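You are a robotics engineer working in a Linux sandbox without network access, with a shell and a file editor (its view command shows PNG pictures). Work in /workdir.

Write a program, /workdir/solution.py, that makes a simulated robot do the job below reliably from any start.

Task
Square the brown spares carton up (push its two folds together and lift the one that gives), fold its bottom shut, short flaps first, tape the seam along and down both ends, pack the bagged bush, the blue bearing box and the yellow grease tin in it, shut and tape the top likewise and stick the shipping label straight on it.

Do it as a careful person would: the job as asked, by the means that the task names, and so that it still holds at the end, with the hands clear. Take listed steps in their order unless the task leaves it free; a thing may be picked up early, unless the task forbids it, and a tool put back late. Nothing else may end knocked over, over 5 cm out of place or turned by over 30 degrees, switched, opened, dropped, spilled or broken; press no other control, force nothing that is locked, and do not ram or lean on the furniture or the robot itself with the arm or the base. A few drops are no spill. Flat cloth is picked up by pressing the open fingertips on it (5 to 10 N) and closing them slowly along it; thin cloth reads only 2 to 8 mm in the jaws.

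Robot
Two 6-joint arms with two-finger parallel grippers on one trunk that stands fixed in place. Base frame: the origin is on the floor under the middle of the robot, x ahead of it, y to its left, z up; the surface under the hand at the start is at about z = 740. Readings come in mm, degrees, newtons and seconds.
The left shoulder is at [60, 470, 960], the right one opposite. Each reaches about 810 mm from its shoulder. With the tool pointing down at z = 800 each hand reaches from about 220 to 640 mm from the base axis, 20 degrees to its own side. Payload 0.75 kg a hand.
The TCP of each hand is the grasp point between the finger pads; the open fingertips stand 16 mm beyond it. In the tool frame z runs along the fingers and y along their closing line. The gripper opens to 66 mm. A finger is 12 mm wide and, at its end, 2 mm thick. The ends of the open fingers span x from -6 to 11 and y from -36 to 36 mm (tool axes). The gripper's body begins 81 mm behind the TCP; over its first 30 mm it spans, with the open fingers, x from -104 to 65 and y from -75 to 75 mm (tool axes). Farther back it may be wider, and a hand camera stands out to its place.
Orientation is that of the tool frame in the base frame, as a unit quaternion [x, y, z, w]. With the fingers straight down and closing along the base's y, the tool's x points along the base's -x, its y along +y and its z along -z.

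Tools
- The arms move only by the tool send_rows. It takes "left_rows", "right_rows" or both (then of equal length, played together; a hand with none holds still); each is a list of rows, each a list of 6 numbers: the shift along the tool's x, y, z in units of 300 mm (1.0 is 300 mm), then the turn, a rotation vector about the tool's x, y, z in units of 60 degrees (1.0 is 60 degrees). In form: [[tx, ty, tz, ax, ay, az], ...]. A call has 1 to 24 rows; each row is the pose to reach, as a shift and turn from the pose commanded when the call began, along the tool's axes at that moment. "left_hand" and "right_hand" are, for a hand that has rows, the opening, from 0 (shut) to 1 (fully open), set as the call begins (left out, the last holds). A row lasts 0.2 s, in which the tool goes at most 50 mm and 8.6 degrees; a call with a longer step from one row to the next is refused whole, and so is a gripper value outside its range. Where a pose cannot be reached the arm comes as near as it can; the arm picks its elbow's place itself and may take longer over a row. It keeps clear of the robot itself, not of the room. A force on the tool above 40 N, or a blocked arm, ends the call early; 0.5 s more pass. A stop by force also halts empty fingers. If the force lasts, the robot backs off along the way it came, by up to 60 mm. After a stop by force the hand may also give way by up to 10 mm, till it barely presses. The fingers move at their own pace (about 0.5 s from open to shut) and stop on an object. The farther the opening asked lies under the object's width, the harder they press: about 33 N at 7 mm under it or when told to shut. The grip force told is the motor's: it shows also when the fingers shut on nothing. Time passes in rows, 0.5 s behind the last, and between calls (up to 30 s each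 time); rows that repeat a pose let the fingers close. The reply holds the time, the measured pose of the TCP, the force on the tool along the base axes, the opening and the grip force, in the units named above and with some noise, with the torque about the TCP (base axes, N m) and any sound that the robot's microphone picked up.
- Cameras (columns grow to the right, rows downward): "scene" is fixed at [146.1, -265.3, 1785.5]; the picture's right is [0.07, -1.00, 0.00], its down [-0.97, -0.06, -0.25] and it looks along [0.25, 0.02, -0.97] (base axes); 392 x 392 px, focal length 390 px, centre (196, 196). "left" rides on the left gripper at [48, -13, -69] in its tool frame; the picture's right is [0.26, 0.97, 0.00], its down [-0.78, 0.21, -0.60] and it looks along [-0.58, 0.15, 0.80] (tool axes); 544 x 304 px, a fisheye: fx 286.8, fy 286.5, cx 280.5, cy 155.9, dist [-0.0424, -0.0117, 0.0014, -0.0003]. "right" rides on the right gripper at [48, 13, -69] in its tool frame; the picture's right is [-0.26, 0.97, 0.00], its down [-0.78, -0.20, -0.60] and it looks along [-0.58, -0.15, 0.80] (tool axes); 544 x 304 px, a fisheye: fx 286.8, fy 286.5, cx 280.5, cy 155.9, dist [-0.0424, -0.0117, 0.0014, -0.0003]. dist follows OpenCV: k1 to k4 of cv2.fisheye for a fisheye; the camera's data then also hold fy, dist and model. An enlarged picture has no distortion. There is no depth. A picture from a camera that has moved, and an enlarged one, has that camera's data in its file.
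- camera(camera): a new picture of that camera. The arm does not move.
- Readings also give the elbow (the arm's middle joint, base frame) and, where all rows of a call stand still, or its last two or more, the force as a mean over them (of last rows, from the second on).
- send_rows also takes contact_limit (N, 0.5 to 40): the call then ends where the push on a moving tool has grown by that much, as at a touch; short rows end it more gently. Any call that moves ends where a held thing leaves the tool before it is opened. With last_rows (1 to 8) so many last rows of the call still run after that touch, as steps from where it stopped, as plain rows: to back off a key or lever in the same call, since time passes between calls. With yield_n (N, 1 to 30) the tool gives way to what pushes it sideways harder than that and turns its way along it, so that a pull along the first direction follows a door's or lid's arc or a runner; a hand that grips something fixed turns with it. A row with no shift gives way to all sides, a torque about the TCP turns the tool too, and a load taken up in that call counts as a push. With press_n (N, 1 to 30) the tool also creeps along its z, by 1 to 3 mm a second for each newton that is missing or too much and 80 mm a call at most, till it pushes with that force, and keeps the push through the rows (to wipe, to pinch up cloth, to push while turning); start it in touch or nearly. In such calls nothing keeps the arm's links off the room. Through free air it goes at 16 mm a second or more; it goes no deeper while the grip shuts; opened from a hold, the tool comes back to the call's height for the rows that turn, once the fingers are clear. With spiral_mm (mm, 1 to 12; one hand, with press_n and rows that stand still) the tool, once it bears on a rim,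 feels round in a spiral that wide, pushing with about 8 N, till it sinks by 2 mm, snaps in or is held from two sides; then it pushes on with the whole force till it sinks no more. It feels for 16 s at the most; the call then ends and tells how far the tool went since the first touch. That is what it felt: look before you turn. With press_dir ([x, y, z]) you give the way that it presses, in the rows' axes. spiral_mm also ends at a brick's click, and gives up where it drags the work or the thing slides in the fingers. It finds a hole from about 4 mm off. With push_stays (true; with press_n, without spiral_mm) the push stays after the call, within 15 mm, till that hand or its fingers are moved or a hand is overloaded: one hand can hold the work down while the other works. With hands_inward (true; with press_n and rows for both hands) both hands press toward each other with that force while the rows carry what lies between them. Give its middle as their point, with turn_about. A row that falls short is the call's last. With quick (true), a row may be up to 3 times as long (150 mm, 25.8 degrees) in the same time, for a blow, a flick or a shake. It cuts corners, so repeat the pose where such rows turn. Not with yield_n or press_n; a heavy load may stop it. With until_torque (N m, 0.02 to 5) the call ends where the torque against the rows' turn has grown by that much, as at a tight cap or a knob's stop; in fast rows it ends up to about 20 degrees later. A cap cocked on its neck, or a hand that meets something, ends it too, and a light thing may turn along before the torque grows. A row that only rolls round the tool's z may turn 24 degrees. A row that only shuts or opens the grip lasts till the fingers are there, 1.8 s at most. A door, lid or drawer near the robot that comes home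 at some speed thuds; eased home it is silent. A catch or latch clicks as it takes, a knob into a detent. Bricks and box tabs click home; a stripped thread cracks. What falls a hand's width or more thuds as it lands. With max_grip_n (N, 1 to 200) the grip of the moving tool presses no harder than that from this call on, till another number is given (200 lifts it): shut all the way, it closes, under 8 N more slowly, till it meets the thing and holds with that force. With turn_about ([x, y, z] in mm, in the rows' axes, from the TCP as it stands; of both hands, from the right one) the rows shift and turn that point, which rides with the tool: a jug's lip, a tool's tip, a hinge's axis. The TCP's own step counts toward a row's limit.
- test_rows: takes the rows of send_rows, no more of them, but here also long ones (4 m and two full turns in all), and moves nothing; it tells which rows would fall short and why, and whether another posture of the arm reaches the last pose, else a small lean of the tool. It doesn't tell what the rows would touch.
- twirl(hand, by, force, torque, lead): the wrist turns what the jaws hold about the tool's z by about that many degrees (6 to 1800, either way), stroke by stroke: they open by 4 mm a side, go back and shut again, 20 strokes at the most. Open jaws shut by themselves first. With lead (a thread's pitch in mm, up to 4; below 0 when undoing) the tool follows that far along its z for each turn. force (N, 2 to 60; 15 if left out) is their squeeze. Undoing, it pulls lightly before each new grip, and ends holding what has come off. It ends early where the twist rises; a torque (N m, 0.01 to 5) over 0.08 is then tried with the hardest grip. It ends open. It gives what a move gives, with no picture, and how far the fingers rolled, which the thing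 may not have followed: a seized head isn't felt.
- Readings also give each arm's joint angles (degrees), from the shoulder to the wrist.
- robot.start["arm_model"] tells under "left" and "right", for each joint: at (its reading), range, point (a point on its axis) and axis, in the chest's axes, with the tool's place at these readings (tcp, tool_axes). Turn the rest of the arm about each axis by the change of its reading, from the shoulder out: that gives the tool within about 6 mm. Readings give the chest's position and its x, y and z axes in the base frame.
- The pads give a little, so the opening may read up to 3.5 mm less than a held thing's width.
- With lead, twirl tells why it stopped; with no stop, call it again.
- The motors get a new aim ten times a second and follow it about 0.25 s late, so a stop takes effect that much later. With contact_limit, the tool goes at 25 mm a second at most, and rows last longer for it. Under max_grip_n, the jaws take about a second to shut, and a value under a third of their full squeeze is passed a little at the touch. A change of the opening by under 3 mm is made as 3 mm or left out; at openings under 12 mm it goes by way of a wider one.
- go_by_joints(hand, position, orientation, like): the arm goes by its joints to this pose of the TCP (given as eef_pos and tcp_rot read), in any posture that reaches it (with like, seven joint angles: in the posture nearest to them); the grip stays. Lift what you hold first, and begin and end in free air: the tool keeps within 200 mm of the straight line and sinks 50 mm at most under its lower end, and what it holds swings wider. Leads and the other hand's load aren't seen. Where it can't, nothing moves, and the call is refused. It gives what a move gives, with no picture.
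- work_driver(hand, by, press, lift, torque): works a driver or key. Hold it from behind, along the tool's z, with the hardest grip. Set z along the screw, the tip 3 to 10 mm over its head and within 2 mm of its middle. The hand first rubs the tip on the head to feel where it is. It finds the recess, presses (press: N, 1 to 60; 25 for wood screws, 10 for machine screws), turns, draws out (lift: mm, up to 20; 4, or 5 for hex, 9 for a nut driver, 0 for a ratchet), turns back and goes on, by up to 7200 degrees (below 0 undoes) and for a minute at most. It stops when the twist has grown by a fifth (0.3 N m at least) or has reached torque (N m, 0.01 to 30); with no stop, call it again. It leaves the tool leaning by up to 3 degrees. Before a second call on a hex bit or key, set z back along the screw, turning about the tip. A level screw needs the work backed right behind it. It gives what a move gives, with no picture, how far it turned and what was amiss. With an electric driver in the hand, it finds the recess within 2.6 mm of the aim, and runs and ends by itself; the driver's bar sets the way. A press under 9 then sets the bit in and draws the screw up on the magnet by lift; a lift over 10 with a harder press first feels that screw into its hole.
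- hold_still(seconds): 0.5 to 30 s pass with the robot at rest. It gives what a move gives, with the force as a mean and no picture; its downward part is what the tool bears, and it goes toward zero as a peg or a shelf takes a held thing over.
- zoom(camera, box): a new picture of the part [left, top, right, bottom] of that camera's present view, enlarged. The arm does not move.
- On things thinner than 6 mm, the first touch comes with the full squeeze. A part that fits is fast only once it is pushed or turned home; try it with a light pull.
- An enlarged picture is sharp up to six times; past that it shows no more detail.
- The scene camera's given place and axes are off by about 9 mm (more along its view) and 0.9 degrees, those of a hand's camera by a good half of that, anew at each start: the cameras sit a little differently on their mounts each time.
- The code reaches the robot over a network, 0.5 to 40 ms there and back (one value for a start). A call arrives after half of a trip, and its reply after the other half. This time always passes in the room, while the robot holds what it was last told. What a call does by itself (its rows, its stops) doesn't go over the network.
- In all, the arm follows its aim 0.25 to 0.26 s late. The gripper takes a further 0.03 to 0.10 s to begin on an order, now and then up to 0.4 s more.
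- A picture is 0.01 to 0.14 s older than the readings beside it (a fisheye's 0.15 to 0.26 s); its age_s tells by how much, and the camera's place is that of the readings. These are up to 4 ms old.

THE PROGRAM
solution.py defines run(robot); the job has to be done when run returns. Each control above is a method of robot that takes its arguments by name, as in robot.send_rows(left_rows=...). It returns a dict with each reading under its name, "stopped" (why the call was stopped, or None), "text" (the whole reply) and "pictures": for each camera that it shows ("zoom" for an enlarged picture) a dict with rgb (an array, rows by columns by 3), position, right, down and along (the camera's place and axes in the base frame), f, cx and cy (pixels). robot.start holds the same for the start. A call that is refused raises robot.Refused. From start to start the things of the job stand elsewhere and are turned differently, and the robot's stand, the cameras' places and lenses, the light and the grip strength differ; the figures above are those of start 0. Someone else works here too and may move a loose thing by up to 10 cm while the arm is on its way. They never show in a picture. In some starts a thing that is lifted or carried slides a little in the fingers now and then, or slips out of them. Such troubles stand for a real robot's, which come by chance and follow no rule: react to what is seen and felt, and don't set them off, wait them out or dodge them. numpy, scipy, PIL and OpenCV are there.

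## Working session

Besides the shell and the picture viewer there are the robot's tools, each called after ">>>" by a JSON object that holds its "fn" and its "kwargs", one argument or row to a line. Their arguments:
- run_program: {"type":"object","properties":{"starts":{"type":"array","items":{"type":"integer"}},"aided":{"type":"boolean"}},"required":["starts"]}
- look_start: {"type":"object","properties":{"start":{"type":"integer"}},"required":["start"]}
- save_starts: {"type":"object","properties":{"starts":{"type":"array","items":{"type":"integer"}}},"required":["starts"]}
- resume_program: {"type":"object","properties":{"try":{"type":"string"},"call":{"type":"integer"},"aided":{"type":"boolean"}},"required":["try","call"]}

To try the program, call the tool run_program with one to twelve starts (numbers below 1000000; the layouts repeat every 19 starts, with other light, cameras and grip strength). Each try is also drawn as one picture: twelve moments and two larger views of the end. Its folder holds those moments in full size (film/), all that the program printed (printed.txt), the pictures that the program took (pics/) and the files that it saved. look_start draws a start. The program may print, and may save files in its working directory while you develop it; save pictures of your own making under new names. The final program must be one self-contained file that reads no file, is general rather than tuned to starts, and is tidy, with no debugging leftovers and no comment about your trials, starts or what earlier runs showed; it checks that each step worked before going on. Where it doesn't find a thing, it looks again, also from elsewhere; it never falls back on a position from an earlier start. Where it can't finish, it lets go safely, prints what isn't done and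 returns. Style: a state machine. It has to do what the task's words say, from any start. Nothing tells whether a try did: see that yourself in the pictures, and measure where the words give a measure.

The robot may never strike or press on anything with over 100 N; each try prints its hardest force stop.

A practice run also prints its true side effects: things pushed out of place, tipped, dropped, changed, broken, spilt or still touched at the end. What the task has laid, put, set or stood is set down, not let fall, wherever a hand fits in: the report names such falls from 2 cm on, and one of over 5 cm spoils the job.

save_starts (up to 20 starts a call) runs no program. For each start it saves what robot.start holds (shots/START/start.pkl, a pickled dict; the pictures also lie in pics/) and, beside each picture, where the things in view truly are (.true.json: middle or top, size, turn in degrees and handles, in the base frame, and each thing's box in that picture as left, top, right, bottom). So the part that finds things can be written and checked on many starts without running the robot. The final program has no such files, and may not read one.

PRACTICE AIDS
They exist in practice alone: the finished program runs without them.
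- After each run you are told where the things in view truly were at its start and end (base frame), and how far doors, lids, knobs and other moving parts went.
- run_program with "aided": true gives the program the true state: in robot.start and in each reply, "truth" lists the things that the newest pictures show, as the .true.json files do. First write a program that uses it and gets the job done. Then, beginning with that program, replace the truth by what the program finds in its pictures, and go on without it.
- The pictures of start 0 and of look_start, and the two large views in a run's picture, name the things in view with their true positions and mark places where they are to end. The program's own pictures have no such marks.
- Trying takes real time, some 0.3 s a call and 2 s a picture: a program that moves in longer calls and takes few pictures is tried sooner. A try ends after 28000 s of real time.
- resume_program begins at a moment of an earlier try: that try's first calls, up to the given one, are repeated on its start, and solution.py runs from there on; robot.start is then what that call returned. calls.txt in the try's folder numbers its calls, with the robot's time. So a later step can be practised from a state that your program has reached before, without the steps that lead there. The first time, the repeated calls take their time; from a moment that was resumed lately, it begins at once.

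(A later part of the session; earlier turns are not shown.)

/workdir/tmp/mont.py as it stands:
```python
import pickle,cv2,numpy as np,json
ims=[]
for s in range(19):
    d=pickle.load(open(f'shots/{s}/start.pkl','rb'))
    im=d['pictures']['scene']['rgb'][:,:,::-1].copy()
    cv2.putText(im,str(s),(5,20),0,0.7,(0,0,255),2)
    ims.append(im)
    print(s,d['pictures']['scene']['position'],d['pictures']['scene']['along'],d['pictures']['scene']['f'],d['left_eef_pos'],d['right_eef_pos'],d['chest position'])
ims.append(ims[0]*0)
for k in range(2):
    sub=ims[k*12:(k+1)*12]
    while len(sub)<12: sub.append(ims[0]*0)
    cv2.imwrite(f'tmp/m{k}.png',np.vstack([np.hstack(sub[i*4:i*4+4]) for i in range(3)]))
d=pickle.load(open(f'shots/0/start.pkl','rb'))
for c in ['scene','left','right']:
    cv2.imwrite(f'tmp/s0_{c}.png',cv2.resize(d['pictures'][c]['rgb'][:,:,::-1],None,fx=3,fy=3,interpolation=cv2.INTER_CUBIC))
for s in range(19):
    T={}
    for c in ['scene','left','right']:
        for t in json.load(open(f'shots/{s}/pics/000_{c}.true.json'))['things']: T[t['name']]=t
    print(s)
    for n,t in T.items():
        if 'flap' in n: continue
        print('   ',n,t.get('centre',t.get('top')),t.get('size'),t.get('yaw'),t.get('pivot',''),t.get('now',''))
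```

View /workdir/runs/106_start221/film.png

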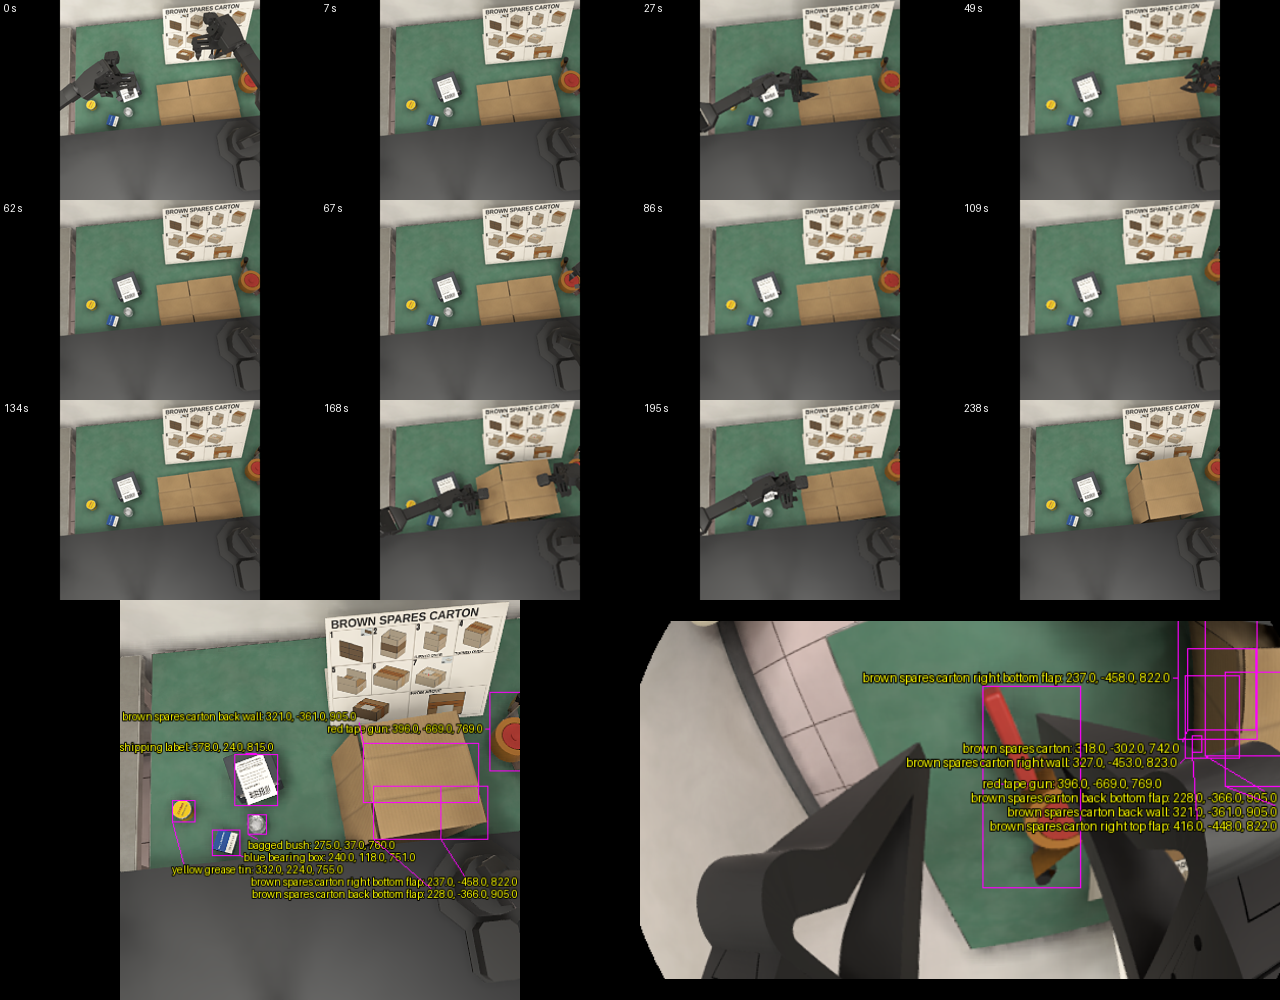

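View /workdir/runs/106_start215/film.png

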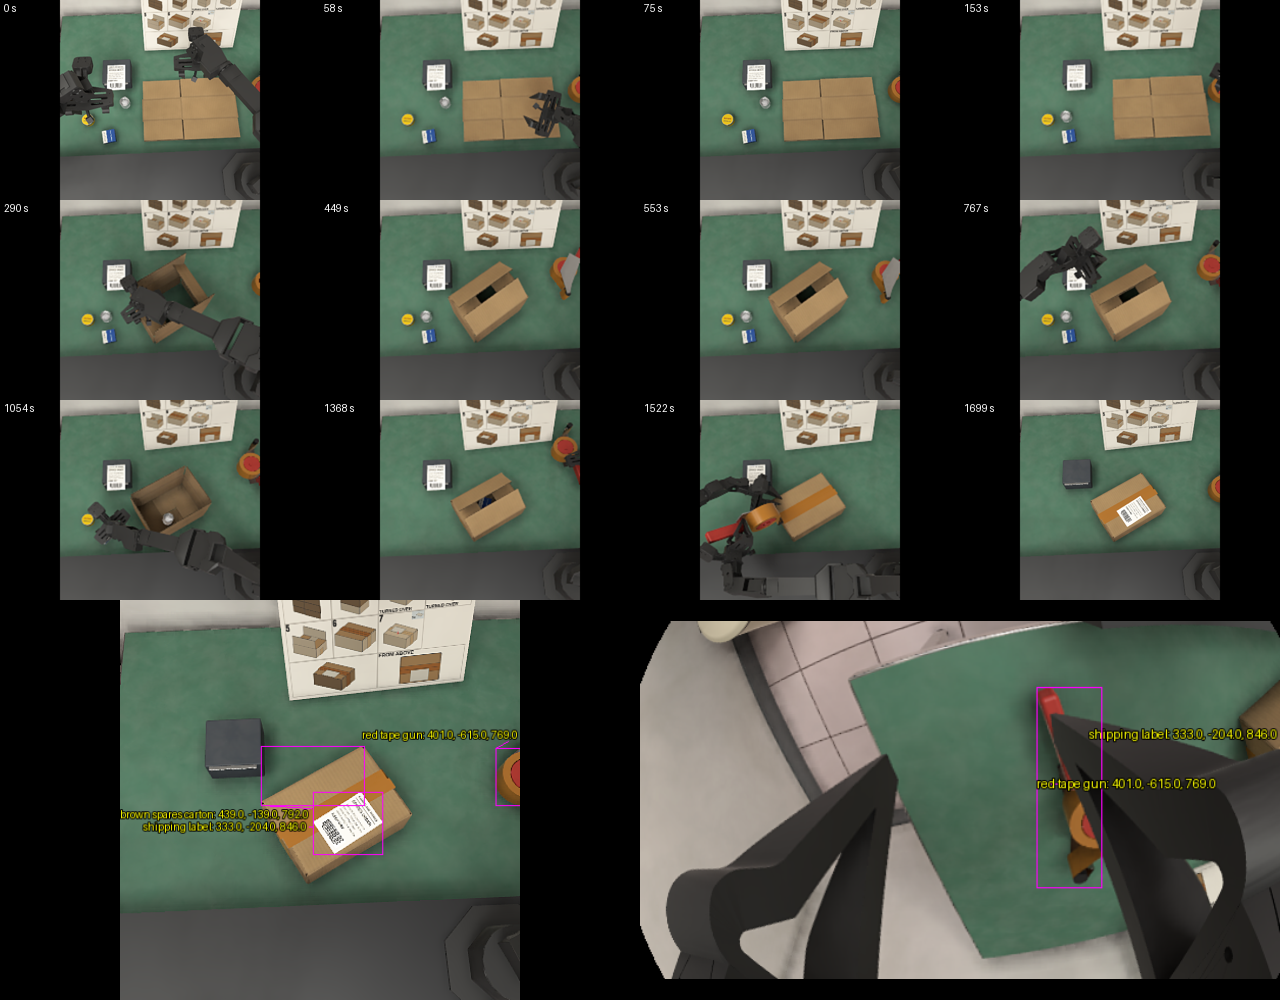

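```bash
cd /workdir; sed -n 1,232p dev/p7_act.py
```

```text
# ---------------------------------------------------------------- squaring the carton
# The flat carton's frame lies on the table under its front wall's middle. Its folds are at y = 120 and y = -290.

SIDE = {'left': 1, 'right': -1}
LEFT_FOLD, RIGHT_FOLD = LENGTH / 2, -LENGTH / 2 - WIDTH
FOLD_FINGER = V(-5.4, 0, 5)  # where the right hand's fingers meet their fold
INSET = -11.0  # the hands work a little toward the robot, away from the label's feeder
ELBOW_ROOM = 14.0  # the least gap between a loose thing and the work
OVERBEND = 135.0  # the corner angle from which the carton springs back to square


def tips_at(point, along, closing):
    """The pose whose fingertips have their middle at the point."""
    return facing(point, along, closing) @ shift(-3, 0, -16)


def flat_frame(place):
    return level(*place[:2], TABLE, place[2])


def tube_block(place, angle):
    low, high = -LENGTH / 2 - WIDTH * max(cos(angle), 0), LENGTH / 2 - WIDTH * min(cos(angle), 0)
    height = WIDTH * sin(angle) + 2 * CARD
    return block(flat_frame(place) @ shift(0, (low + high) / 2, height / 2), 2 * OPEN_END, high - low + 2 * CARD, height)


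def stop_at(flat, y, z, lean=24):
    """The left fingertips as a stop for the left fold."""
    return flat @ shift(INSET + 0.45 * (24 - lean), y, z) @ turn(x=-lean) @ turn(z=-90) @ DOWN @ shift(2, 0, -16)


def pusher_at(flat, y, z, lean=0):
    """The right fingers against the right fold."""
    return flat @ shift(INSET, y, z) @ turn(x=lean) @ turn(z=90) @ DOWN @ shift(*-FOLD_FINGER)


def pusher_on_arc(flat, angle):
    """The right fingers against the right fold of the carton that is open by this angle."""
    return pusher_at(flat, -LENGTH / 2 - WIDTH * cos(angle), WIDTH * sin(angle) + 2 * CARD,
                     np.interp(angle, [40, 80, 110, OVERBEND], [0, -25, -25, -30]))


def squaring_ways(flat, slide):
    """Each hand's way in outline, where the half open carton is slid this far to the right."""
    pushed, slid = flat @ shift(y=8), flat @ shift(y=8 - slide)
    return {'left': [stop_at(flat, LEFT_FOLD + 25, 140), stop_at(flat, LEFT_FOLD + 5, 12), stop_at(pushed, LEFT_FOLD, 8),
                     stop_at(slid, LEFT_FOLD, 8, 35), stop_at(slid, LEFT_FOLD, 11, 50), stop_at(slid, LEFT_FOLD + 70, 90, 50)],
            'right': [pusher_at(flat, RIGHT_FOLD - 25, 180), pusher_at(flat, RIGHT_FOLD - 12, 14), pusher_on_arc(pushed, 45),
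                      *(pusher_on_arc(slid, angle) for angle in (45, 80, 110, OVERBEND))]}


def squaring_sweep(place, slide):
    """Balls that fill the room which carton and hands take in the squaring."""
    flat, slid = flat_frame(place), flat_frame(place) @ shift(y=8 - slide)
    frames = [(flat, FLAT), (flat @ shift(y=8), 45), (slid, 45), (slid, 90), (slid, OVERBEND)]
    ways = squaring_ways(flat, slide)
    return np.vstack([carried(frame @ TUBES[angle][0], TUBES[angle][1]) for frame, angle in frames]
                     + [hand_hull(T, 36) for T in ways['left'][1:5] + ways['right'][1:2]])


TUBES = {angle: (shift(z=-TABLE) @ lying(0, 0, 0, angle), skin(panels(angle).reshape(4, 2, 3, 4, 3)[:, 1].reshape(-1, 4, 3), 45))
         for angle in (FLAT, 45, 90, OVERBEND)}


def drag_sweep(place, goal):
    pose, points = TUBES[FLAT]
    return np.vstack([carried(flat_frame(place + (goal - place) * t) @ pose, points) for t in (0.25, 0.5, 0.75, 1)])


def drag_room(place, blocks):
    """How near the flat carton may come to the blocks when it is dragged from this place."""
    return min(gap(drag_sweep(place, place), blocks), 15) - 5


def plan_squaring(rig, place, table, blocks, loose):
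    """Where the flat carton has to be dragged for the squaring, and how far it is then slid when half open.

    The loose things (each with a price and its blocks) can be moved out of the way."""
    blocks, pose, points = [TRUNK, *blocks], *TUBES[FLAT]
    least, options = drag_room(place, blocks), []
    yaws = {place[2]} | {yaw for yaw in (0, 10) if abs(yaw - place[2]) > 3}
    for goal in [place] + [V(*goal) for goal in itertools.product(range(300, 441, 10), range(-265, -39, 10), yaws)]:
        flat, grace = flat_frame(goal), 10 * (goal is place)
        if (norm((apply(flat, Y * LEFT_FOLD) - SHOULDER['left'])[:2]) < 665 + grace and gap(drag_sweep(place, goal), blocks) > least
                and inside(table, carried(flat @ pose, points)).min() > -25 - grace):
            effort = 40 * (goal is not place) + norm(goal[:2] - place[:2]) / 3 + 15 * (abs(goal[2] - place[2]) > 3) + abs(goal[2] - place[2])
            options += [(effort + slide / 4, goal, slide) for slide in range(0, 136, 5 if goal is place else 20)]
    best = np.inf, None
    for cost, goal, slide in sorted(options, key=lambda option: option[0]):
        if cost > best[0] - 28:
            break
        sweep, spare = squaring_sweep(goal, slide), 6 * (goal is not place)  # a drag misses its goal by a little
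        room = gap(sweep, blocks) - spare
        cost += 3 * max(0, 25 - room) + sum(price for price, parts in loose if gap(sweep, parts) - spare < ELBOW_ROOM)
        if room > 2 - 0.7 * spare and cost < best[0] - 28:
            cost += sum(rate(rig.arm[hand], way, blocks, 36)[0] for hand, way in squaring_ways(flat_frame(goal), slide or spare).items()) / 2
            if cost < best[0]:
                best = cost, (goal, slide)
                note = round(room), round(cost)  # DEV
    expect(best[1], 'there is no room to square the carton')
    say('PLAN', place, '->', *best[1], 'room, cost', note)  # DEV
    return best[1]


def plan_drag(rig, place, goal, blocks):
    """Each hand's way and its first joints, to draw the flat carton to the goal; None if there are none.

    The right fingertips press on the carton; to turn it, the left ones help."""
    start, end = flat_frame(place), flat_frame(goal)
    options = {'right': [(0, -WIDTH / 2, lean, 0, flip) for lean in (0, 20) for flip in (1, -1)]}
    if abs(goal[2] - place[2]) > 3:
        options = {'left': itertools.product((0, -35, -70), (75, 50, 25), (30, 42, 54), (-65,), (1,)),
                   'right': [(0, -190, lean, 0, flip) for lean in (0, 20) for flip in (1, -1)]}

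    def make(x, y, lean, toward, flip):
        tips = shift(x, y) @ turn(z=toward) @ tips_at(Z * (12 + 5 * sin(lean)), V(sin(lean), 0, -cos(lean)), flip * Y)
        return [shift(z=z) @ frame @ tips for frame, z in ((start, 80), (start, 15), (start, 0), (end, 0), (end, 20), (end, 80))]

    best = {hand: best_of(rig.arm[hand], make, options[hand], blocks) for hand in options}
    say('CHOSE drag', goal, *[(round(min(c, 999)), o) for c, o, q in best.values()])  # DEV
    if all(q is not None for _, _, q in best.values()) and gap(drag_sweep(place, goal), blocks) > drag_room(place, blocks):
        return {hand: (make(*option), q) for hand, (_, option, q) in best.items()}
    return None


def drag_flat(rig, place, goal, blocks):
    """Draw the flat carton to the goal, or to a stop on the way there; returns where it should now lie."""
    halfway = (place + goal)[:2] / 2
    stops = goal, V(*halfway, goal[2]), V(*place[:2], goal[2]), V(*halfway, place[2])
    stop, plan = next(((stop, plan) for stop in stops if (plan := plan_drag(rig, place, stop, blocks))), (None, None))
    expect(plan, 'the arms find no clear way to drag the carton')
    ways = {hand: way for hand, (way, _) in plan.items()}
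    for hand, (_, q) in plan.items():
        travel(rig, hand, q, blocks)
    rig.move({hand: way[1] for hand, way in ways.items()}, grip=dict.fromkeys(ways, 66))
    rig.move({hand: way[2] for hand, way in ways.items()}, step=6)
    rig.stay(ways, push=dict.fromkeys(ways, -8 * Z))
    legs = {hand: (way[3] - way[2])[:3, 3] for hand, way in ways.items()}
    rig.move({hand: [way[3]] * 3 for hand, way in ways.items()}, step=8, swing=2,
             push={hand: 3 * leg / max(norm(leg), 4) - 8 * Z for hand, leg in legs.items()})
    rig.settle(ways, 3.5)
    show(rig, 'dragged', ways)  # DEV
    rig.stay(ways, 2, push=dict.fromkeys(ways, -6 * Z))
    rig.move({hand: way[4] for hand, way in ways.items()}, step=8, push=dict.fromkeys(ways, NO_PUSH))
    rig.move({hand: way[5] for hand, way in ways.items()})
    return stop


def pop_open(rig, flat):
    """Push the flat carton's folds together and lift the right one; returns its frame as the fingers felt it."""
    def corner(hand):
        return apply(inv(flat) @ rig.pose(hand), V(-2, 0, 16) if hand == 'left' else FOLD_FINGER)

    def together(force, down):
        return {hand: flat[:3, :3] @ V(0, -SIDE[hand] * force, -down[i]) for i, hand in enumerate(HANDS)}

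    rig.move({'left': stop_at(flat, LEFT_FOLD + 5, 14), 'right': pusher_at(flat, RIGHT_FOLD - 12, 24)}, step=25, grip=dict.fromkeys(HANDS, 36))
    rig.settle(HANDS)
    rig.move({'left': stop_at(flat, LEFT_FOLD + 5, 2), 'right': pusher_at(flat, RIGHT_FOLD - 12, 14)}, step=4)
    floor = min(corner('left')[2] - 1, 5)
    rig.move({'left': stop_at(flat, LEFT_FOLD + 5, floor), 'right': pusher_at(flat, RIGHT_FOLD + 13, 14)}, step=4, push={'left': -6 * Z})
    left, right = (corner(hand)[1] for hand in HANDS)
    say('   folds', corner('left'), corner('right'))  # DEV
    rig.move({'left': [stop_at(flat, left, floor)] * 4, 'right': pusher_at(flat, right, 14)}, push=together(8, (6, 0)))
    rig.move({'right': pusher_at(flat, right, 28)}, step=6)
    rig.stay(HANDS, 6, push=together(20, (7, 1)))
    say('   20N', corner('left'), corner('right'))  # DEV
    rig.move({'right': pusher_at(flat, right + 3, 74)}, step=6)
    for force in (24, 27, 30):
        say('   up', corner('left'), corner('right'))  # DEV
        if corner('left')[1] - corner('right')[1] < left - right - 13:
            return flat @ shift(y=right - RIGHT_FOLD)
        rig.stay(HANDS, 2, push=together(force, (6, force / 7)))
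    raise Trouble('neither fold of the carton gives')


def square_carton(rig, place, angle, slide, blocks):
    """Open the carton that lies at this corner angle and bend it past square, so that it stays; returns its new place."""
    flat = flat_frame(place)
    for hand, way in squaring_ways(flat, slide).items():
        travel(rig, hand, choose(rig.arm[hand], lambda: way, [()], blocks, 36)[1], blocks + [tube_block(place, angle)])

    def toward(force, down=0):
        return flat[:3, :3] @ V(0, force, -down)

    def arc(first, last):
        return [pusher_on_arc(flat, a) for a in np.linspace(first, last, int(abs(last - first) / 7) + 2)[1:]]

    if angle < 15:
        flat, angle = pop_open(rig, flat), 25
        rig.move({'left': [rig.aim('left')] * 2, 'right': pusher_on_arc(flat, angle)}, push={'left': toward(-5, 6), 'right': toward(5, 1)})
    else:
        low = shift(z=-20) @ pusher_on_arc(flat, angle)
        rig.move({'left': stop_at(flat, LEFT_FOLD + 8, 10), 'right': shift(*toward(-30)) @ low}, step=20, grip=dict.fromkeys(HANDS, 36))
        rig.move({'left': stop_at(flat, LEFT_FOLD, 6), 'right': low}, step=8)
    middle = max(angle, 45)
    rig.move({'left': stop_at(flat, LEFT_FOLD, 6), 'right': arc(angle, middle)}, step=15, push={'left': toward(-2), 'right': toward(2)})
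    flat = flat @ shift(y=-slide)
    rig.move({'left': stop_at(flat, LEFT_FOLD, 8, 35), 'right': pusher_on_arc(flat, middle)}, step=12)
    rig.move({'left': stop_at(flat, LEFT_FOLD, 11, 50), 'right': pusher_on_arc(flat, max(middle, 65))}, step=12,
             push={'left': toward(-3), 'right': toward(3)})
    rig.move({'right': arc(max(middle, 65), 98)}, step=15, push={'right': toward(3, 2)})
    rig.stay(['right'], push={'right': toward(3, 9)})
    show(rig, '98')  # DEV
    rig.move({'left': stop_at(flat, LEFT_FOLD + 70, 90, 50)}, step=20, push={'left': NO_PUSH})
    travel(rig, 'left', parked(rig.arm['left']), blocks + [tube_block(V(*flat[:2, 3], place[2]), 98)])
    show(rig, 'alone', ['right'])  # DEV
    rig.move({'right': arc(98, OVERBEND)}, step=15, push={'right': toward(1, 5)})
    show(rig, '135', ['right'])  # DEV
    rig.stay(['right'], 6, push={'right': toward(14, 24)})
    show(rig, 'pressed', ['right'])  # DEV
    rig.stay(['right'], push={'right': toward(1, 3)})
    rig.move({'right': arc(OVERBEND, 45)}, step=12, push={'right': NO_PUSH})
    return V(*flat[:2, 3], place[2])


# ---------------------------------------------------------------- handling the squared carton

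# x, y and yaw of stances at which the left hand reaches the far flap and the right one the seam's left end; the best first
STANCES = [(355, -185, 29), (370, -185, 30), (350, -205, 27), (338, -195, 26), (385, -185, 31), (375, -165, 32), (365, -215, 31),
           (335, -200, 23), (400, -180, 32), (322, -200, 23), (325, -215, 21)]
TURNING_JAWS = {'left': 0, 'right': 50}
TAG = {}  # DEV


def carton_block(stance, height):
    return block(stance @ shift(z=height / 2), 2 * BACK, 2 * END, height)


def carton_box(top, folds, tipped):
```

```bash
cd /workdir; cat dev/p4_plan.py; cat dev/harness.py
```

```text
# ---------------------------------------------------------------- keeping clear of things

HULL = V(*[(x, y, -96, 14) for x in (7, -7) for y in (63, -63)], [0, 28, -97, 23], [0, -28, -97, 23],
         [0, 0, -135, 32], [0, 0, -168, 33], [0, 0, -200, 38], [-70, 0, -135, 24], [-40, 0, -135, 20], [48, 0, -75, 20],
         *[(-92, y, z, 13) for y in (10, -10) for z in (-117, -153)])  # the hand as balls: x, y, z, radius
PARK = {'left': shift(280, 470, 1050) @ DOWN, 'right': shift(170, -720, 1050) @ DOWN}


def block(pose, *size):
    """An obstacle about this pose: a box by its three sizes, or a drum by its width and height."""
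    return inv(pose), V(*size) / 2


TABLE_TOP, TRUNK = block(shift(400, 0, TABLE - 500), 3000, 3000, 1000), block(shift(-72, 0, 800), 500, 1210, 64)


def gap(balls, blocks):
    """Least distance between the balls (x, y, z and maybe a radius) and the blocks."""
    least = np.inf
    for frame, half in blocks:
        p = np.abs(apply(frame, balls[:, :3]))
        p = (p if len(half) == 3 else np.c_[norm(p[:, :2], axis=1), p[:, 2]]) - half
        least = min(least, (norm(np.maximum(p, 0), axis=1) + np.minimum(p.max(1), 0) - balls[:, 3:].sum(1)).min())
    return least


def apart(some, others):
    return (norm(some[:, None, :3] - others[:, :3], axis=2) - some[:, None, 3] - others[:, 3]).min()


def carried(pose, balls):
    return np.c_[apply(pose, balls[:, :3]), balls[:, 3:]]


def skin(quads, step=30):
    """Points all over the quads, as balls of no size."""
    rows = [np.linspace(a + (d - a) * t, b + (c - b) * t, int(norm(b - a) / step) + 2)
            for a, b, c, d in quads for t in np.linspace(0, 1, int(norm(d - a) / step) + 2)]
    return np.pad(np.vstack(rows), ((0, 0), (0, 1)))


def hand_hull(tool, opening=66):
    """Balls that fill the hand; the last four are its fingertips."""
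    fingers = [(2, side * (opening / 2 + radius * 0.6), z, radius)
               for z, radius in ((-58, 19), (-32, 14), (-10, 9), (8, 6)) for side in (1, -1)]
    return carried(tool, np.vstack([HULL, fingers]))


def hull(arm, q, opening):
    """Balls that fill the load, the forearm and the hand at these joint readings."""
    _, elbow, fore, _, tool = links(arm.hand, q + arm.offset)
    forearm = np.c_[np.linspace(elbow[:3, 3], fore[:3, 3], 6), np.full(6, 38)]
    return np.vstack([carried(tool, arm.load), forearm, hand_hull(tool, opening)]) + np.r_[arm.base, 0]


def dense(way, step=35, swing=10):
    out = [way[0]]
    for A, B in zip(way, way[1:]):
        leg = local(A, B)
        count = int(max(norm(leg[:3]) / step, norm(leg[3:]) / swing)) + 1
        out += [A @ small(leg * j / count) for j in range(1, count + 1)]
    return out


def follow(arm, way, start):
    """The joints all along the way; None where the arm falls short."""
    path = [start]
    for T in dense(way):
        path.append(arm.solve(T, path[-1], 4))
        if path[-1] is None:
            return None
    return np.array(path[1:])


def rate(arm, way, blocks, opening=66, start=None):
    """How awkward the way is in the arm's best posture for it, and the joints at its start."""
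    best = np.inf, None
    for path in (follow(arm, way, q) for q in (arm.postures(way[0]) if start is None else [start])):
        if path is not None:
            balls = np.array([hull(arm, q, opening) for q in path])
            room = min(gap(balls.reshape(-1, 4), [TRUNK, *blocks]), gap(balls[:, len(arm.load):-4].reshape(-1, 4), [TABLE_TOP]))
            jolt = np.abs(np.diff(path, axis=0)).max(initial=0)
            cost = (2 * jolt + 2 * max(0, 25 - np.abs(path[:, 4]).min()) + max(0, 20 - min(map(margin, path)))
                    + 2 * max(0, 32 - path[:, 2].min()) + 0.05 * np.abs(path[:, 3:]).mean(0).sum() + 4 * max(0, 20 - room))
            if room > 0 and jolt < 60 and cost < best[0]:
                best = cost, path[0]
    return best


def best_of(arm, make, options, blocks, opening=66, dislike=lambda *option: 0):
    """Of the ways make(*option), the least awkward: its cost, its option and the joints at its start."""
    rated = [(rate(arm, make(*option), blocks, opening), option) for option in options]
    return min(((cost + dislike(*option), option, q) for (cost, q), option in rated), key=lambda entry: entry[0])


def choose(arm, make, *terms):
    _, option, q = best_of(arm, make, *terms)
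    if q is None:
        raise NoWay(f'the {arm.hand} arm finds no clear way to do it')
    say('CHOSE', arm.hand, make.__qualname__.replace('.<locals>', ''), V(*option), q.round())  # DEV
    return option, q


def choose_both(rig, make, options, blocks):
    """The options of the least awkward ways make(hand, option) on which the shut hands keep apart; the joints at their starts."""
    rated = [[(*rate(rig.arm[hand], make(hand, option), blocks, 0), option) for option in options[hand]] for hand in HANDS]
    best = np.inf, None
    for left, right in itertools.product(*rated):
        ways = make('left', left[2]), make('right', right[2])
        room = min(apart(hand_hull(A, 0), hand_hull(B, 0)) for A, B in itertools.zip_longest(*ways, fillvalue=ways[1][-1]))
        cost = left[0] + right[0] + 3 * max(0, 20 - room)
        if room > 3 and cost < best[0]:
            best = cost, (left, right)
    expect(best[1], 'the arms find no clear way to do it')
    say('CHOSE both', round(best[0]), *[(round(e[0]), e[2], e[1].round()) for e in best[1]])  # DEV
    return ({hand: entry[i] for hand, entry in zip(HANDS, best[1])} for i in (2, 1))


def parked(arm):
    return arm.solve(PARK[arm.hand], V(0, 0, 90, 0, 90, 0))


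def travel(rig, hand, q, blocks):
    """Go through free air to the joint readings q, by way of higher places where needed."""
    arm, other = rig.arm[hand], rig.arm[HANDS[hand == 'left']]
    other = hull(other, other.read, rig.width(other.hand))

    def room(a, b):
        balls = np.vstack([hull(arm, a + (b - a) * t, rig.width(hand))
                           for t in np.linspace(0, 1, int(np.abs(b - a).max() / 8) + 3)[1:-1]])
        return min(gap(balls, [TABLE_TOP, TRUNK, *blocks]), apart(balls, other))

    def raised(p, by):
        return V(p[0], max(p[1] - by, -60), *p[2:])

    here, park = arm.goal, parked(arm)
    if np.abs(q - here).max() < 1:
        return
    routes = [[q]] + [[raised(p, by), q] for by in (15, 30) for p in (here, q)]
    routes += [[raised(here, by), raised(q, by), q] for by in (15, 30, 45)] + [[park, q], [raised(here, 30), park, raised(q, 30), q]]
    best = None
    for route in routes:
        least = min(room(a, b) for a, b in zip([here] + route, route))
        if best is None or least > best[0] + 3:
            best = least, route
        if least > 20:
            break
    if best[0] < 15: say('TRAVEL', hand, 'room', round(best[0]), len(best[1]))  # DEV
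    expect(best[0] > 0, f'the {hand} arm finds no clear way there')
    for p in best[1]:
        rig.jump(hand, p)


def withdraw(rig, hand, by=70):
    """Take the hand off whatever it touches."""
    here = rig.aim(hand)
    for T in (shift(z=by) @ here @ shift(z=-20), shift(z=by / 2) @ here @ shift(z=-by / 2), here @ shift(z=-by)):
        with suppress(Trouble):
            return rig.move({hand: T}, step=15, push={hand: NO_PUSH})


def aimed(hand, T, target, distance, sight=SIGHT):
    """The pose T, shifted so that the hand's camera has the target in clear view at this distance."""
    return shift(*target - apply(T, LENS[hand][:3, 3] + sight[hand] * distance)) @ T


def look_from(rig, hand, target, directions, distance, blocks, sight=SIGHT):
    """A picture of the target from the hand's camera, along one of the directions."""
    def make(roll, *direction):
        tool = facing((0, 0, 0), direction, V(cos(roll), sin(roll), 0)) @ inv(facing((0, 0, 0), sight[hand], Y))
        return [aimed(hand, tool, target, distance, sight)]

    _, q = choose(rig.arm[hand], make, [(roll, *d) for roll in range(0, 360, 30) for d in directions], blocks)
    travel(rig, hand, q, blocks)
    rig.grip({hand: 66}, 2)
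    return rig.see(hand)

# ================= DEV HARNESS
import pickle, base64, traceback, time
np.set_printoptions(precision=1, suppress=True, linewidth=250)
LOG=open('log.txt','w')
def say(*a): print(*a,file=LOG,flush=True)
class Spy:
    def __init__(s,robot,n=0): s.r=robot; s.n=n; s.start=robot.start; s.Refused=robot.Refused; s.truth={t['name']:t for t in robot.start.get('truth') or []}; s.fresh=[]; s.t=0
    def __getattr__(s,k):
        f=getattr(s.r,k)
        def call(**kw):
            s.n+=1
            r=f(**kw); s.t=r.get('t',s.t); s.text=r.get('text')
            if r.get('truth'): s.fresh=r['truth']; s.truth.update({t['name']:t for t in r['truth']})
            if r.get('stopped'): say('  STOP #%d'%s.n,r['stopped'][:160])
            for key in r:
                if 'sound' in key and r[key]: say('  SOUND #%d'%s.n,r[key])
            return r
        return call
def pack(o):
    if type(o).__name__=='method': return ('@m',o.__name__)
    if type(o).__name__ in('Arm','View','Rig','Job'): return ('@',type(o).__name__,pack(o.__dict__))
    if type(o) is dict: return {k:pack(v) for k,v in o.items() if k not in('robot','image','masks')}
    return o
Arm.failed=[]
def unpack(o):
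    if isinstance(o,tuple) and len(o)==3 and isinstance(o[0],str) and o[0]=='@':
        x=globals()[o[1]].__new__(globals()[o[1]]); x.__dict__.update(unpack(o[2])); return x
    if type(o) is dict: return {k:unpack(v) for k,v in o.items()}
    return o
def save(job,name):
    g=job.rig; job.t=g.robot.t; p=pack(job); p[2]['rig'][2]['scene_given']=dict(g.scene_given,rgb=None)
    pickle.dump((g.robot.n,p,name),open('ck_%03d_%s.pkl'%(g.robot.n,name),'wb'))
def begin(robot):
    global Rig
    real=Rig
    if CK: Rig=lambda robot: None
    job=Job(Spy(robot)); state='survey'; Rig=real
    if CK:
        sig=lambda r: V(*r['left_eef_pos'],*r['right_eef_pos'],*r['left_joint angles'],*r['right_joint angles'],*V(*r['left_force']),*V(*r['right_force']))
        here=sig(robot.start)
        n,p,state=min((pickle.loads(base64.b64decode(c)) for c in CK),key=lambda c:norm(sig(c[1][2]['rig'][2]['reading'])-here)+1000*(abs(c[1][2].get('t',robot.start['t'])-robot.start['t'])>3))
        fresh=job.__dict__; job=unpack(p); old='tipped' not in job.__dict__; job.__dict__={**fresh,**job.__dict__}
        if isinstance(job.then,tuple): job.then=getattr(job,job.then[1])
        if old:
            job.tipped=0 if job.stance is not None else -90; job.top=TALL if job.top>150 else LOW; job.slide=job.plan and job.plan[1]
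        g=job.rig; far=norm(sig(g.reading)-here); g.robot=Spy(robot,n); g.note(robot.start); say('resumed',state,n,round(far,1))
    elif CACHE:
        g=job.rig; here=V(*robot.start['left_eef_pos'],*robot.start['right_eef_pos'])
        for sig,S,arms,sm,place in pickle.loads(base64.b64decode(KNOWN)):
            if norm(sig-here)<1:
                for h in HANDS: g.arm[h].offset,g.arm[h].mount,g.arm[h].base=arms[h]
                g.scene_mount=sm; job.calibrated=True
    return job,state
def show(g,tag='',hands=HANDS):
    for h in hands:
        P,A=g.pose(h),g.aim(h)
        say(f'#{g.robot.n} {tag} {h[0]} p',P[:3,3].round().astype(int),'e',P[:3,3]-A[:3,3],'F',g.force(h).round().astype(int),'w',g.width(h),'q',g.arm[h].read.round().astype(int))
def keep(v,name):
    if PICS: cv2.imwrite(name+'.png',v.rgb[:,:,::-1]); pickle.dump(pack(v),open(name+'.pkl','wb'))
    return v
def tr(g,tag=''):
    out=[]
    for t in sorted(g.robot.fresh,key=lambda t:t['name']):
        n=t['name'].replace('brown spares ','').replace('carton ','')
        if 'now' in t and abs(t['now'])>2.5: out.append(''.join(w[0] for w in n.split())+f"={t['now']:.0f}")
        elif n in('carton',) or 'tape' in n: out.append(f"{n[-6:]}@{V(*t['centre']).astype(int)} y{t.get('yaw')} t{t.get('tilt')}")
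    if out: say('   TRUTH',tag,' '.join(out))
def pic(g,name,p=(340,-170,900),size=520):
    if not PICS: return
    v=g.look(V(*p),size); v.truth=g.robot.fresh; keep(v,name); tr(g,name)
def walls(g): pass
def check_stance(job):
    g=job.rig; t={t['name']:t for t in g.robot.fresh}.get('brown spares carton')
    if t:
        S=level(*t['centre'][:2],TABLE,t['yaw']+90)@shift(86.85*(1 if job.top>150 else -1))
        say('   stance err',local(S,job.stance)[[0,1,5]]); tr(g)
def check_item(job,name):
    t={t['name']:t for t in job.rig.robot.fresh}.get(name); P=job.items[name]
    say('   ITEM',name[:6],P[:2,3].round(),*(['err',P[:2,3]-t['centre'][:2],round(wrap(heading(P)-t['yaw'],90))*(name==BOX),'z',t['foot_top_z'],'tilt',t['tilt']] if t else []))
def check_gun(job):
    t={t['name']:t for t in job.rig.robot.fresh}.get('red tape gun')
    if t and not lies_flat(job.gun): return say('   GUN fallen',job.gun[:2,3].round(),round(heading(job.gun)),job.gun[2,:3],'true tilt',t['tilt'],'handle err',apply(job.gun,V(-131.4,-27,0))-t['handles'][0])
    say('   GUN',job.gun[:2,3].round(),round(heading(job.gun)),*(['err',local(level(*t['centre'],t['yaw'])@shift(38,10),job.gun)[[0,1,5]]] if t else []))
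def swung(g):
    if not PICS: return
    P=g.pose('right'); g.look(P[:3,3]-100*Z,500); t={t['name']:t for t in g.robot.fresh}.get('red tape gun')
    if t: d=V(*t['centre'])-t['handles'][0]; say('   SWUNG tcp',P[:3,3].round(),'err',(P-g.aim('right'))[:3,3],'tilt',t['tilt'],'yaw',t['yaw'],'handle-tcp',round(norm(t['handles'][0]-P[:3,3])),'z',t['foot_top_z'],'w',g.width('right'),'F',g.force('right'))
def check_label(job,frame):
    t={t['name']:t for t in job.rig.robot.fresh}.get('shipping label')
    if t: say('   LABEL true',apply(inv(frame),t['centre']),round(wrap(t['yaw']-heading(frame),90)),t['tilt'],t['foot_top_z'])
def inhand(g,H):
    if not PICS: return
    G=g.pose('right')@inv(H); g.look(G[:3,3],400)
    for t in g.robot.fresh:
        if 'gun' in t['name']:
            a=apply(inv(G),V(*t['centre']))-V(-38,-10,0); b=apply(inv(G),V(*t['handles'][0]))-V(-131.4,-27,0)
            say('   INHAND mid',a,'handle',b,'roller~',a+(a-b)*1.5,'w',g.width('right'),g.reading['right_grasp_force'])
STOP_AT=None; CACHE=True; PICS=True
def run(robot):
    job,name=begin(robot); state=getattr(job,name); g=job.rig
    every=Counter()
    while state and job.visits[state.__name__]<VISITS:
        job.visits[state.__name__]+=1
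        save(job,state.__name__); say('==',state.__name__,'#%d'%g.robot.n,'t',round(g.robot.t))
        if STOP_AT and STOP_AT(job,state.__name__): break
        try: state=state()
        except Trouble as trouble:
            every[state.__name__]+=1
            say('TROUBLE',state.__name__,trouble,'|',' < '.join('%s:%d'%(f.name,f.lineno) for f in traceback.extract_tb(trouble.__traceback__)[:0:-1]))
            try: state=job.recover(state,trouble)
            except Exception: say(traceback.format_exc()); print('EXC'); break
        except Exception: say(traceback.format_exc()); print('EXC'); break
        if state and state.__name__=='survey' and job.calibrated:
            pickle.dump((V(*robot.start['left_eef_pos'],*robot.start['right_eef_pos']),{h:(a.offset,a.mount,a.base) for h,a in g.arm.items()},g.scene_mount,job.place),open('cal.pkl','wb'))
    STOP_AT or job.clear_hands()
    left=[step for step in STEPS if step not in job.done]; say('END t',round(g.robot.t),'calls',g.robot.n,left,dict(every))
    print('Not done: '+'; '.join(left) if left else 'Done.')
_see,_look=Rig.see,Rig.look
def _keep(g,v,tag):
    if PICS and hasattr(g.robot,'fresh'): v.truth=g.robot.fresh; keep(v,'v%03d%s'%(g.robot.n,tag))
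    return v
Rig.see=lambda g,c: _keep(g,_see(g,c),c[0])
Rig.look=lambda g,p,s: _keep(g,_look(g,p,s),'z')
def lateral(s,tag):
    g=s.rig
    if not PICS or not g.robot.truth: return
    g.see('right'); T=g.robot.truth; t=T['red tape gun']; c=T['brown spares carton']
    S=level(*c['centre'][:2],TABLE,c['yaw']+90)@shift(86.85*(1 if s.top>150 else -1)); a,b=V(*t['centre']),V(*t['handles'][0])
    say('   LATERAL',tag,'%.1f'%apply(inv(S),a+(a-b)*1.5)[0],'tilt',t['tilt'])
```

```bash
cd /workdir; grep -n -i "stop" runs/106_start215/calls.txt | head -20; sed -n 100,175p runs/106_start221/calls.txt | awk '{printf "%s:%s:%s ", $1,$2,$4}'; echo; ls runs/106_start221/pics/*.png | xargs -n1 basename | tr '\n' ' '; echo; ls runs/106_start215/pics/*.png | xargs -n1 basename | tr '\n' ' ' | cut -c1-2600; cat runs/106_start218/pics/668_right.json; cat dev/lib.py dev/mont.py; sed -n 108,168p dev/p6_find.py
```

```text
100:108.9:zoom 101:122.1:go_by_joints 102:123.0:send_rows 103:124.2:send_rows 104:125.3:send_rows 105:127.4:send_rows 106:128.3:send_rows 107:129.4:send_rows 108:130.6:send_rows 109:131.5:send_rows 110:134.0:go_by_joints 111:134.0:camera 112:134.1:zoom 113:134.1:camera 114:134.2:zoom 115:149.9:send_rows 116:151.4:go_by_joints 117:153.4:send_rows 118:154.3:send_rows 119:155.2:send_rows 120:156.3:send_rows 121:158.3:send_rows 122:159.6:send_rows 123:160.7:send_rows 124:162.4:send_rows 125:164.6:send_rows 126:165.5:send_rows 127:167.5:send_rows 128:168.6:send_rows 129:170.3:send_rows 130:172.3:go_by_joints 131:174.0:send_rows 132:179.1:send_rows 133:179.1:zoom 134:179.5:camera 135:179.6:zoom 136:195.2:send_rows 137:196.8:go_by_joints 138:198.7:send_rows 139:199.6:send_rows 140:200.6:send_rows 141:201.7:send_rows 142:203.6:send_rows 143:204.9:send_rows 144:206.1:send_rows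 145:207.8:send_rows 146:209.9:send_rows 147:210.8:send_rows 148:212.6:send_rows 149:213.9:send_rows 150:215.6:send_rows 151:218.2:send_rows 152:219.4:send_rows 153:221.1:send_rows 154:223.3:go_by_joints 155:226.2:send_rows 156:227.9:send_rows 157:229.1:send_rows 158:234.4:send_rows 159:235.4:send_rows 160:237.1:go_by_joints 161:237.1:zoom 162:237.3:zoom 163:237.7:zoom 164:238.1:zoom 
000_left.png 000_right.png 000_scene.png 004_scene.png 005_left.png 006_right.png 007_scene.png 008_zoom.png 009_scene.png 010_zoom.png 011_zoom.png 014_left.png 018_left.png 021_left.png 026_left.png 030_left.png 033_left.png 037_left.png 043_right.png 046_right.png 050_right.png 053_right.png 057_right.png 060_right.png 063_right.png 066_zoom.png 070_scene.png 071_left.png 072_right.png 073_scene.png 074_zoom.png 075_scene.png 076_zoom.png 079_right.png 080_scene.png 081_scene.png 082_scene.png 084_scene.png 085_zoom.png 089_right.png 112_right.png 115_scene.png 116_zoom.png 129_scene.png 130_zoom.png 131_scene.png 132_zoom.png 155_zoom.png 156_scene.png 157_zoom.png 187_zoom.png 188_zoom.png 189_zoom.png 190_zoom.png 
000_left.png 000_right.png 000_scene.png 004_scene.png 005_left.png 006_right.png 007_scene.png 008_zoom.png 009_scene.png 010_zoom.png 011_zoom.png 014_left.png 018_left.png 021_left.png 025_left.png 029_left.png 032_left.png 036_left.png 042_right.png 046_right.png 049_right.png 053_right.png 056_right.png 060_right.png 063_right.png 066_zoom.png 069_scene.png 070_left.png 071_right.png 072_scene.png 073_zoom.png 074_scene.png 075_zoom.png 078_right.png 079_scene.png 080_scene.png 081_scene.png 083_scene.png 084_zoom.png 085_zoom.png 089_left.png 1019_zoom.png 1022_right.png 1024_zoom.png 1025_scene.png 1026_zoom.png 1029_left.png 1041_zoom.png 1072_zoom.png 1073_zoom.png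 108_scene.png 109_zoom.png 132_zoom.png 133_scene.png 134_zoom.png 138_right.png 160_right.png 162_scene.png 163_zoom.png 193_zoom.png 211_zoom.png 222_zoom.png 234_zoom.png 244_zoom.png 247_right.png 249_zoom.png 269_zoom.png 272_right.png 286_right.png 294_zoom.png 295_scene.png 298_right.png 301_right.png 309_zoom.png 312_right.png 315_right.png 324_zoom.png 327_right.png 330_right.png 340_zoom.png 343_right.png 346_right.png 356_zoom.png 359_right.png 362_right.png 372_zoom.png 375_right.png 378_right.png 386_zoom.png 390_right.png 393_right.png 400_zoom.png 416_zoom.png 417_zoom.png 420_left.png 423_right.png 426_zoom.png 430_right.png 433_right.png 435_zoom.png 443_zoom.png 446_right.png 449_right.png 458_zoom.png 461_right.png 464_right.png 466_zoom.png 476_zoom.png 479_right.png 482_right.png 495_zoom.png 498_right.png 500_zoom.png 503_right.png 505_zoom.png 523_zoom.png 526_right.png 538_right.png 593_zoom.png 594_zoom.png 598_left.png 601_right.png 617_zoom.png 618_zoom.png 619_zoom.png 620_zoom.png 625_right.png 642_right.png 644_zoom.png 645_zoom.png 646_zoom.png 649_left.png 662_zoom.png 663_zoom.png 664_zoom.png 669_right.png 683_right.png 685_zoom.png 686_zoom.png 687_zoom.png 692_right.png 708_right.png 711_zoom.png 712_zoom.png 715_left.png 730_zoom.png 731_zoom.png 736_right.png 753_right.png 756_zoom.png 757_zoom.png 767_zoom.png 778_zoom.png 787_zoom.png 790_right.png 792_zoom.png 815_zoom.png 818_right.png 830_right.png 852_zoom.png 853_zoom.png 856_left.png 859_right.png 862_zoom.png 865_right.png 868_right.png 870_zoom.png 890_zoom.png 893_right.png 895_zoom.png 898_right.png 900_zoom.png 919_zoom.png 922_right.png 936_right.png 986_zoom.png 987_zoom.png 990_left.png 993_right.png 996_zoom.png 999_right.png 
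{"position": [417.3, -394.4, 1092.6], "right": [0.2198, 0.9733, 0.0664], "down": [0.8609, -0.2255, 0.4562], "along": [0.459, -0.0431, -0.8874], "f": 286.8, "cx": 280.5, "cy": 155.9, "fy": 286.5, "dist": [-0.0424, -0.0117, 0.0014, -0.0003], "model": "fisheye", "age_s": 0.181}import glob,pickle,json,time,os,sys
for f in sorted(glob.glob('/workdir/dev/p[0-9]_*.py')): exec(compile(open(f).read(),f,'exec'))
np.set_printoptions(precision=1, suppress=True, linewidth=200)
say=print
h_=open('/workdir/dev/harness.py').read(); exec(h_[h_.index('def pack'):h_.index('def save')])
def load(f): return unpack(pickle.load(open(f,'rb')))
def truth(s):
    T={}
    for c in ('left','right','scene'): T.update({t['name']:t for t in json.load(open(f'/workdir/shots/{s}/pics/000_{c}.true.json'))['things']})
    return T
def trueplace(T):
    for n,off in (('left wall',V(0,35)),('back wall',V(0,-170))):
        t=T.get('brown spares carton '+n)
        if t:
            yaw=bearing(-V(*t['axis'])); return V(*(V(*t['centre'][:2])-turn(z=yaw)[:2,:2]@off),yaw)
def ortho(v,z,x0,x1,y0,y1,k=3,T=np.eye(4)):
    xs=np.arange(x0,x1,1/k); ys=np.arange(y1,y0,-1/k)
    P=np.stack([*np.meshgrid(xs,ys),np.full((len(ys),len(xs)),z)],-1)
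    u=v.project(apply(T,P)).astype(np.float32)-0.5
    im=cv2.remap(v.rgb[:,:,::-1],u[...,0],u[...,1],cv2.INTER_CUBIC).copy()
    for x in range(int(np.ceil(x0/20))*20,x1,20):
        cv2.line(im,(int((x-x0)*k),0),(int((x-x0)*k),8),(255,255,255)); cv2.putText(im,str(x),(int((x-x0)*k)-10,20),0,0.33,(255,255,255))
        for y in range(int(np.ceil(y0/20))*20,y1,20):
            cv2.circle(im,(int((x-x0)*k),int((y1-y)*k)),1,(255,255,255),-1)
    for y in range(int(np.ceil(y0/20))*20,y1,20): cv2.putText(im,str(y),(0,int((y1-y)*k)+4),0,0.33,(255,255,255))
    return im
def why(arm,way,blocks,opening=66):
    way=dense(way); out=[]
    for first in inverse(arm.hand,way[0]):
        path=[first]
        for i,T in enumerate(way):
            q=arm.solve(T,path[-1],-90)
            if q is None: out.append('reach@%d/%d'%(i,len(way))); break
            path.append(q)
        else:
            path=np.array(path[1:]); G=np.array([[gap(hull(arm,q,opening)[len(arm.load):-4],[TABLE_TOP])]+[gap(hull(arm,q,opening),[b]) for b in [TRUNK]+blocks] for q in path]); i,j=np.unravel_index(G.argmin(),G.shape)
            m=np.minimum(path-LIMITS[:,0],LIMITS[:,1]-path); a,b=np.unravel_index(m.argmin(),m.shape)
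            out.append('room %.0f(b%d@%d/%d) jolt %.0f@%d marg %.0f(q%d@%d) q5 %.0f q3 %.0f'%(G.min(),j,i,len(way),np.abs(np.diff(path,axis=0)).max(initial=0),np.abs(np.diff(path,axis=0)).max(1,initial=0).argmax() if len(path)>1 else 0,m.min(),b+1,a,np.abs(path[:,4]).min(),path[:,2].min()))
    return ' | '.join(out) or 'reach@0'
import sys,cv2,numpy as np,glob,os
# usage: mont.py run cols width names...
key=sorted(os.listdir('/workdir/runs'))[-1][:3] if sys.argv[1]=='last' else sys.argv[1]
runs=sorted(glob.glob('/workdir/runs/'+key)) or sorted(glob.glob('/workdir/runs/'+key+'*'))
cols=int(sys.argv[2]); W=int(sys.argv[3])
fs=[]
for run in runs:
    for n in sys.argv[4:]: fs+=sorted(glob.glob(run+'/'+n+'.png'),key=lambda f:[int(t) if t.isdigit() else t for t in __import__('re').split(r'(\d+)',f)])
ims=[]
for f in fs:
    im=cv2.imread(f); im=cv2.resize(im,(W,int(im.shape[0]*W/im.shape[1])),interpolation=cv2.INTER_CUBIC if W>im.shape[1] else cv2.INTER_AREA)
    cv2.putText(im,(f.split('start')[-1].split('/')[0]+':' if len(runs)>1 else '')+os.path.basename(f)[:-4],(4,16),0,0.55,(255,0,255),2); ims.append(im)
rows=[]
for i in range(0,len(ims),cols):
    r=ims[i:i+cols]; H=max(x.shape[0] for x in r)
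    r=[np.vstack([x,np.zeros((H-x.shape[0],W,3),np.uint8)]) for x in r]
    while len(r)<cols: r.append(np.zeros((H,W,3),np.uint8))
    rows.append(np.hstack(r))
cv2.imwrite('/workdir/tmp/a.png',np.vstack(rows)); print(run,len(fs))

def find_packed(view, name, stance):
    """The thing's pose in the open carton; None if it is not seen there."""
    points = grid(stance @ shift(z=FLOOR + 0.75 * ITEMS[name][1]), WIDTH, LENGTH, 3)
    own, blue = (share_in(view.at(points, colour), 0, 21, 3) for colour in ({BUSH: 'pale', BOX: 'blue', TIN: 'yellow'}[name], 'blue'))
    score = own * (blue < 0.01) - 0.3 if name == BUSH else own
    best = points.reshape(-1, 3)[score.argmax()]
    spot = points[(score > score.max() - 0.1) & (norm(points - best, axis=2) < 30)].mean(0)
    return level(*spot[:2], TABLE + FLOOR, heading(stance @ BERTHS[name])) if score.max() > 0.2 else None


def spot_red(view, table):
    """The middle of what is red on the table, as the tape gun is; None if nothing is."""
    points = grid(shift(z=GUN_LEVEL + 15) @ ROOM[0], *ROOM[1:], 6)
    parts = [points[part] for part in patches(opened((view.at(points, 'red') > 0.5) & (inside(table, points) > 0), 2)) if part.sum() > 20]
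    return np.vstack([part for part in parts if norm(part.mean(0) - parts[0].mean(0)) < 200]).mean(0) if parts else None


def lies_flat(gun):
    return gun[2, 2] > 0.9


def find_gun(view, table):
    """The gun's pose, in the rest that fits its colours and their outlines best; None if none fits."""
    marks = V(*[GUN_HANDLE + x * X for x in range(-56, 57, 16)], *[V(cos(a), sin(a), 0) * 44 for a in range(30, 151, 30)])
    red, roll = view.outline(['red'], ['mat', 'tape', 'yellow'], 200), view.outline(['tape'], ['mat'], 50)

    def misses(pose):
        return np.r_[view.misses(red, pose, GUN_RED[apply(inv(pose), view.pose[:3, 3])[2] > 0]), view.misses(roll, pose, GUN_ROLL)]

    best = 1.35, None
    for rest in GUN_RESTS:
        handle = apply(rest, GUN_HANDLE)
        seat, spots = shift(*-handle[:2]) @ rest, grid(shift(z=TABLE) @ ROOM[0], *ROOM[1:], 6).reshape(-1, 3)
        spots = spots[(view.at(spots + handle[2] * Z, 'red') > 0.5) & (inside(table, spots) > -120)]
        if len(spots) > 10:
            points = spots[:, None, None] + V(*(apply(turn(z=yaw) @ seat, marks) for yaw in range(0, 360, 5)))
            score = np.dstack([view.at(points[:, :, :8], 'red'), view.at(points[:, :, 8:], 'tape', 'yellow', 'red')]).mean(2)
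            spot, yaw = np.unravel_index(score.argmax(), score.shape)
            start = level(*spots[spot], 5 * yaw)
            change, _, share = robust_fit(lambda v: misses(start @ level(*v[:2], 0, v[2]) @ seat) - v[3], (10, 10, 6, 0.7))
            say('      rest %.2f %.2f' % (score.max(), share))  # DEV
            merit = score.max() + share + 0.1 * lies_flat(rest)
            if merit > best[0]:
                best = merit, start @ level(*change[:2], 0, change[2]) @ seat
    return best[1]


def gun_in_hand(view, tool, grip):
    """The hand's pose on the gun, from the hub, the handle's front and the roll that its camera shows; None if they are not near."""
    def fit(swivel, widest):
        start = grip @ turn(y=swivel)
        change, _, share = robust_fit(lambda v: np.concatenate([view.misses(rays, tool @ small(v) @ inv(start), shape)
                                                                for rays, shape in parts]), (4, 2.5, 3, 0.5, 5, 0.5), widest)
        return share, start @ inv(small(change))

    ground = opened(view.mask('mat', 'pale'))
    fingers = opened(view.image.max(2) < 0.42 * np.median(view.image[ground, 1] if ground.any() else 100))
    shiny = view.edges(grown(ground, 7) & ~grown(fingers | opened(view.mask('red')), 9))
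    outlines = ((view.outline(['red'], most=3000), GUN_HUB, 80), (view.outline(['red'], ['tape', 'card'], 3000), GUN_BAR, 30),
                (view.outline(['tape', 'card'], ['mat', 'pale'], 3000), GUN_ROLL, 60), (shiny, GUN_ROLL, 160))
```

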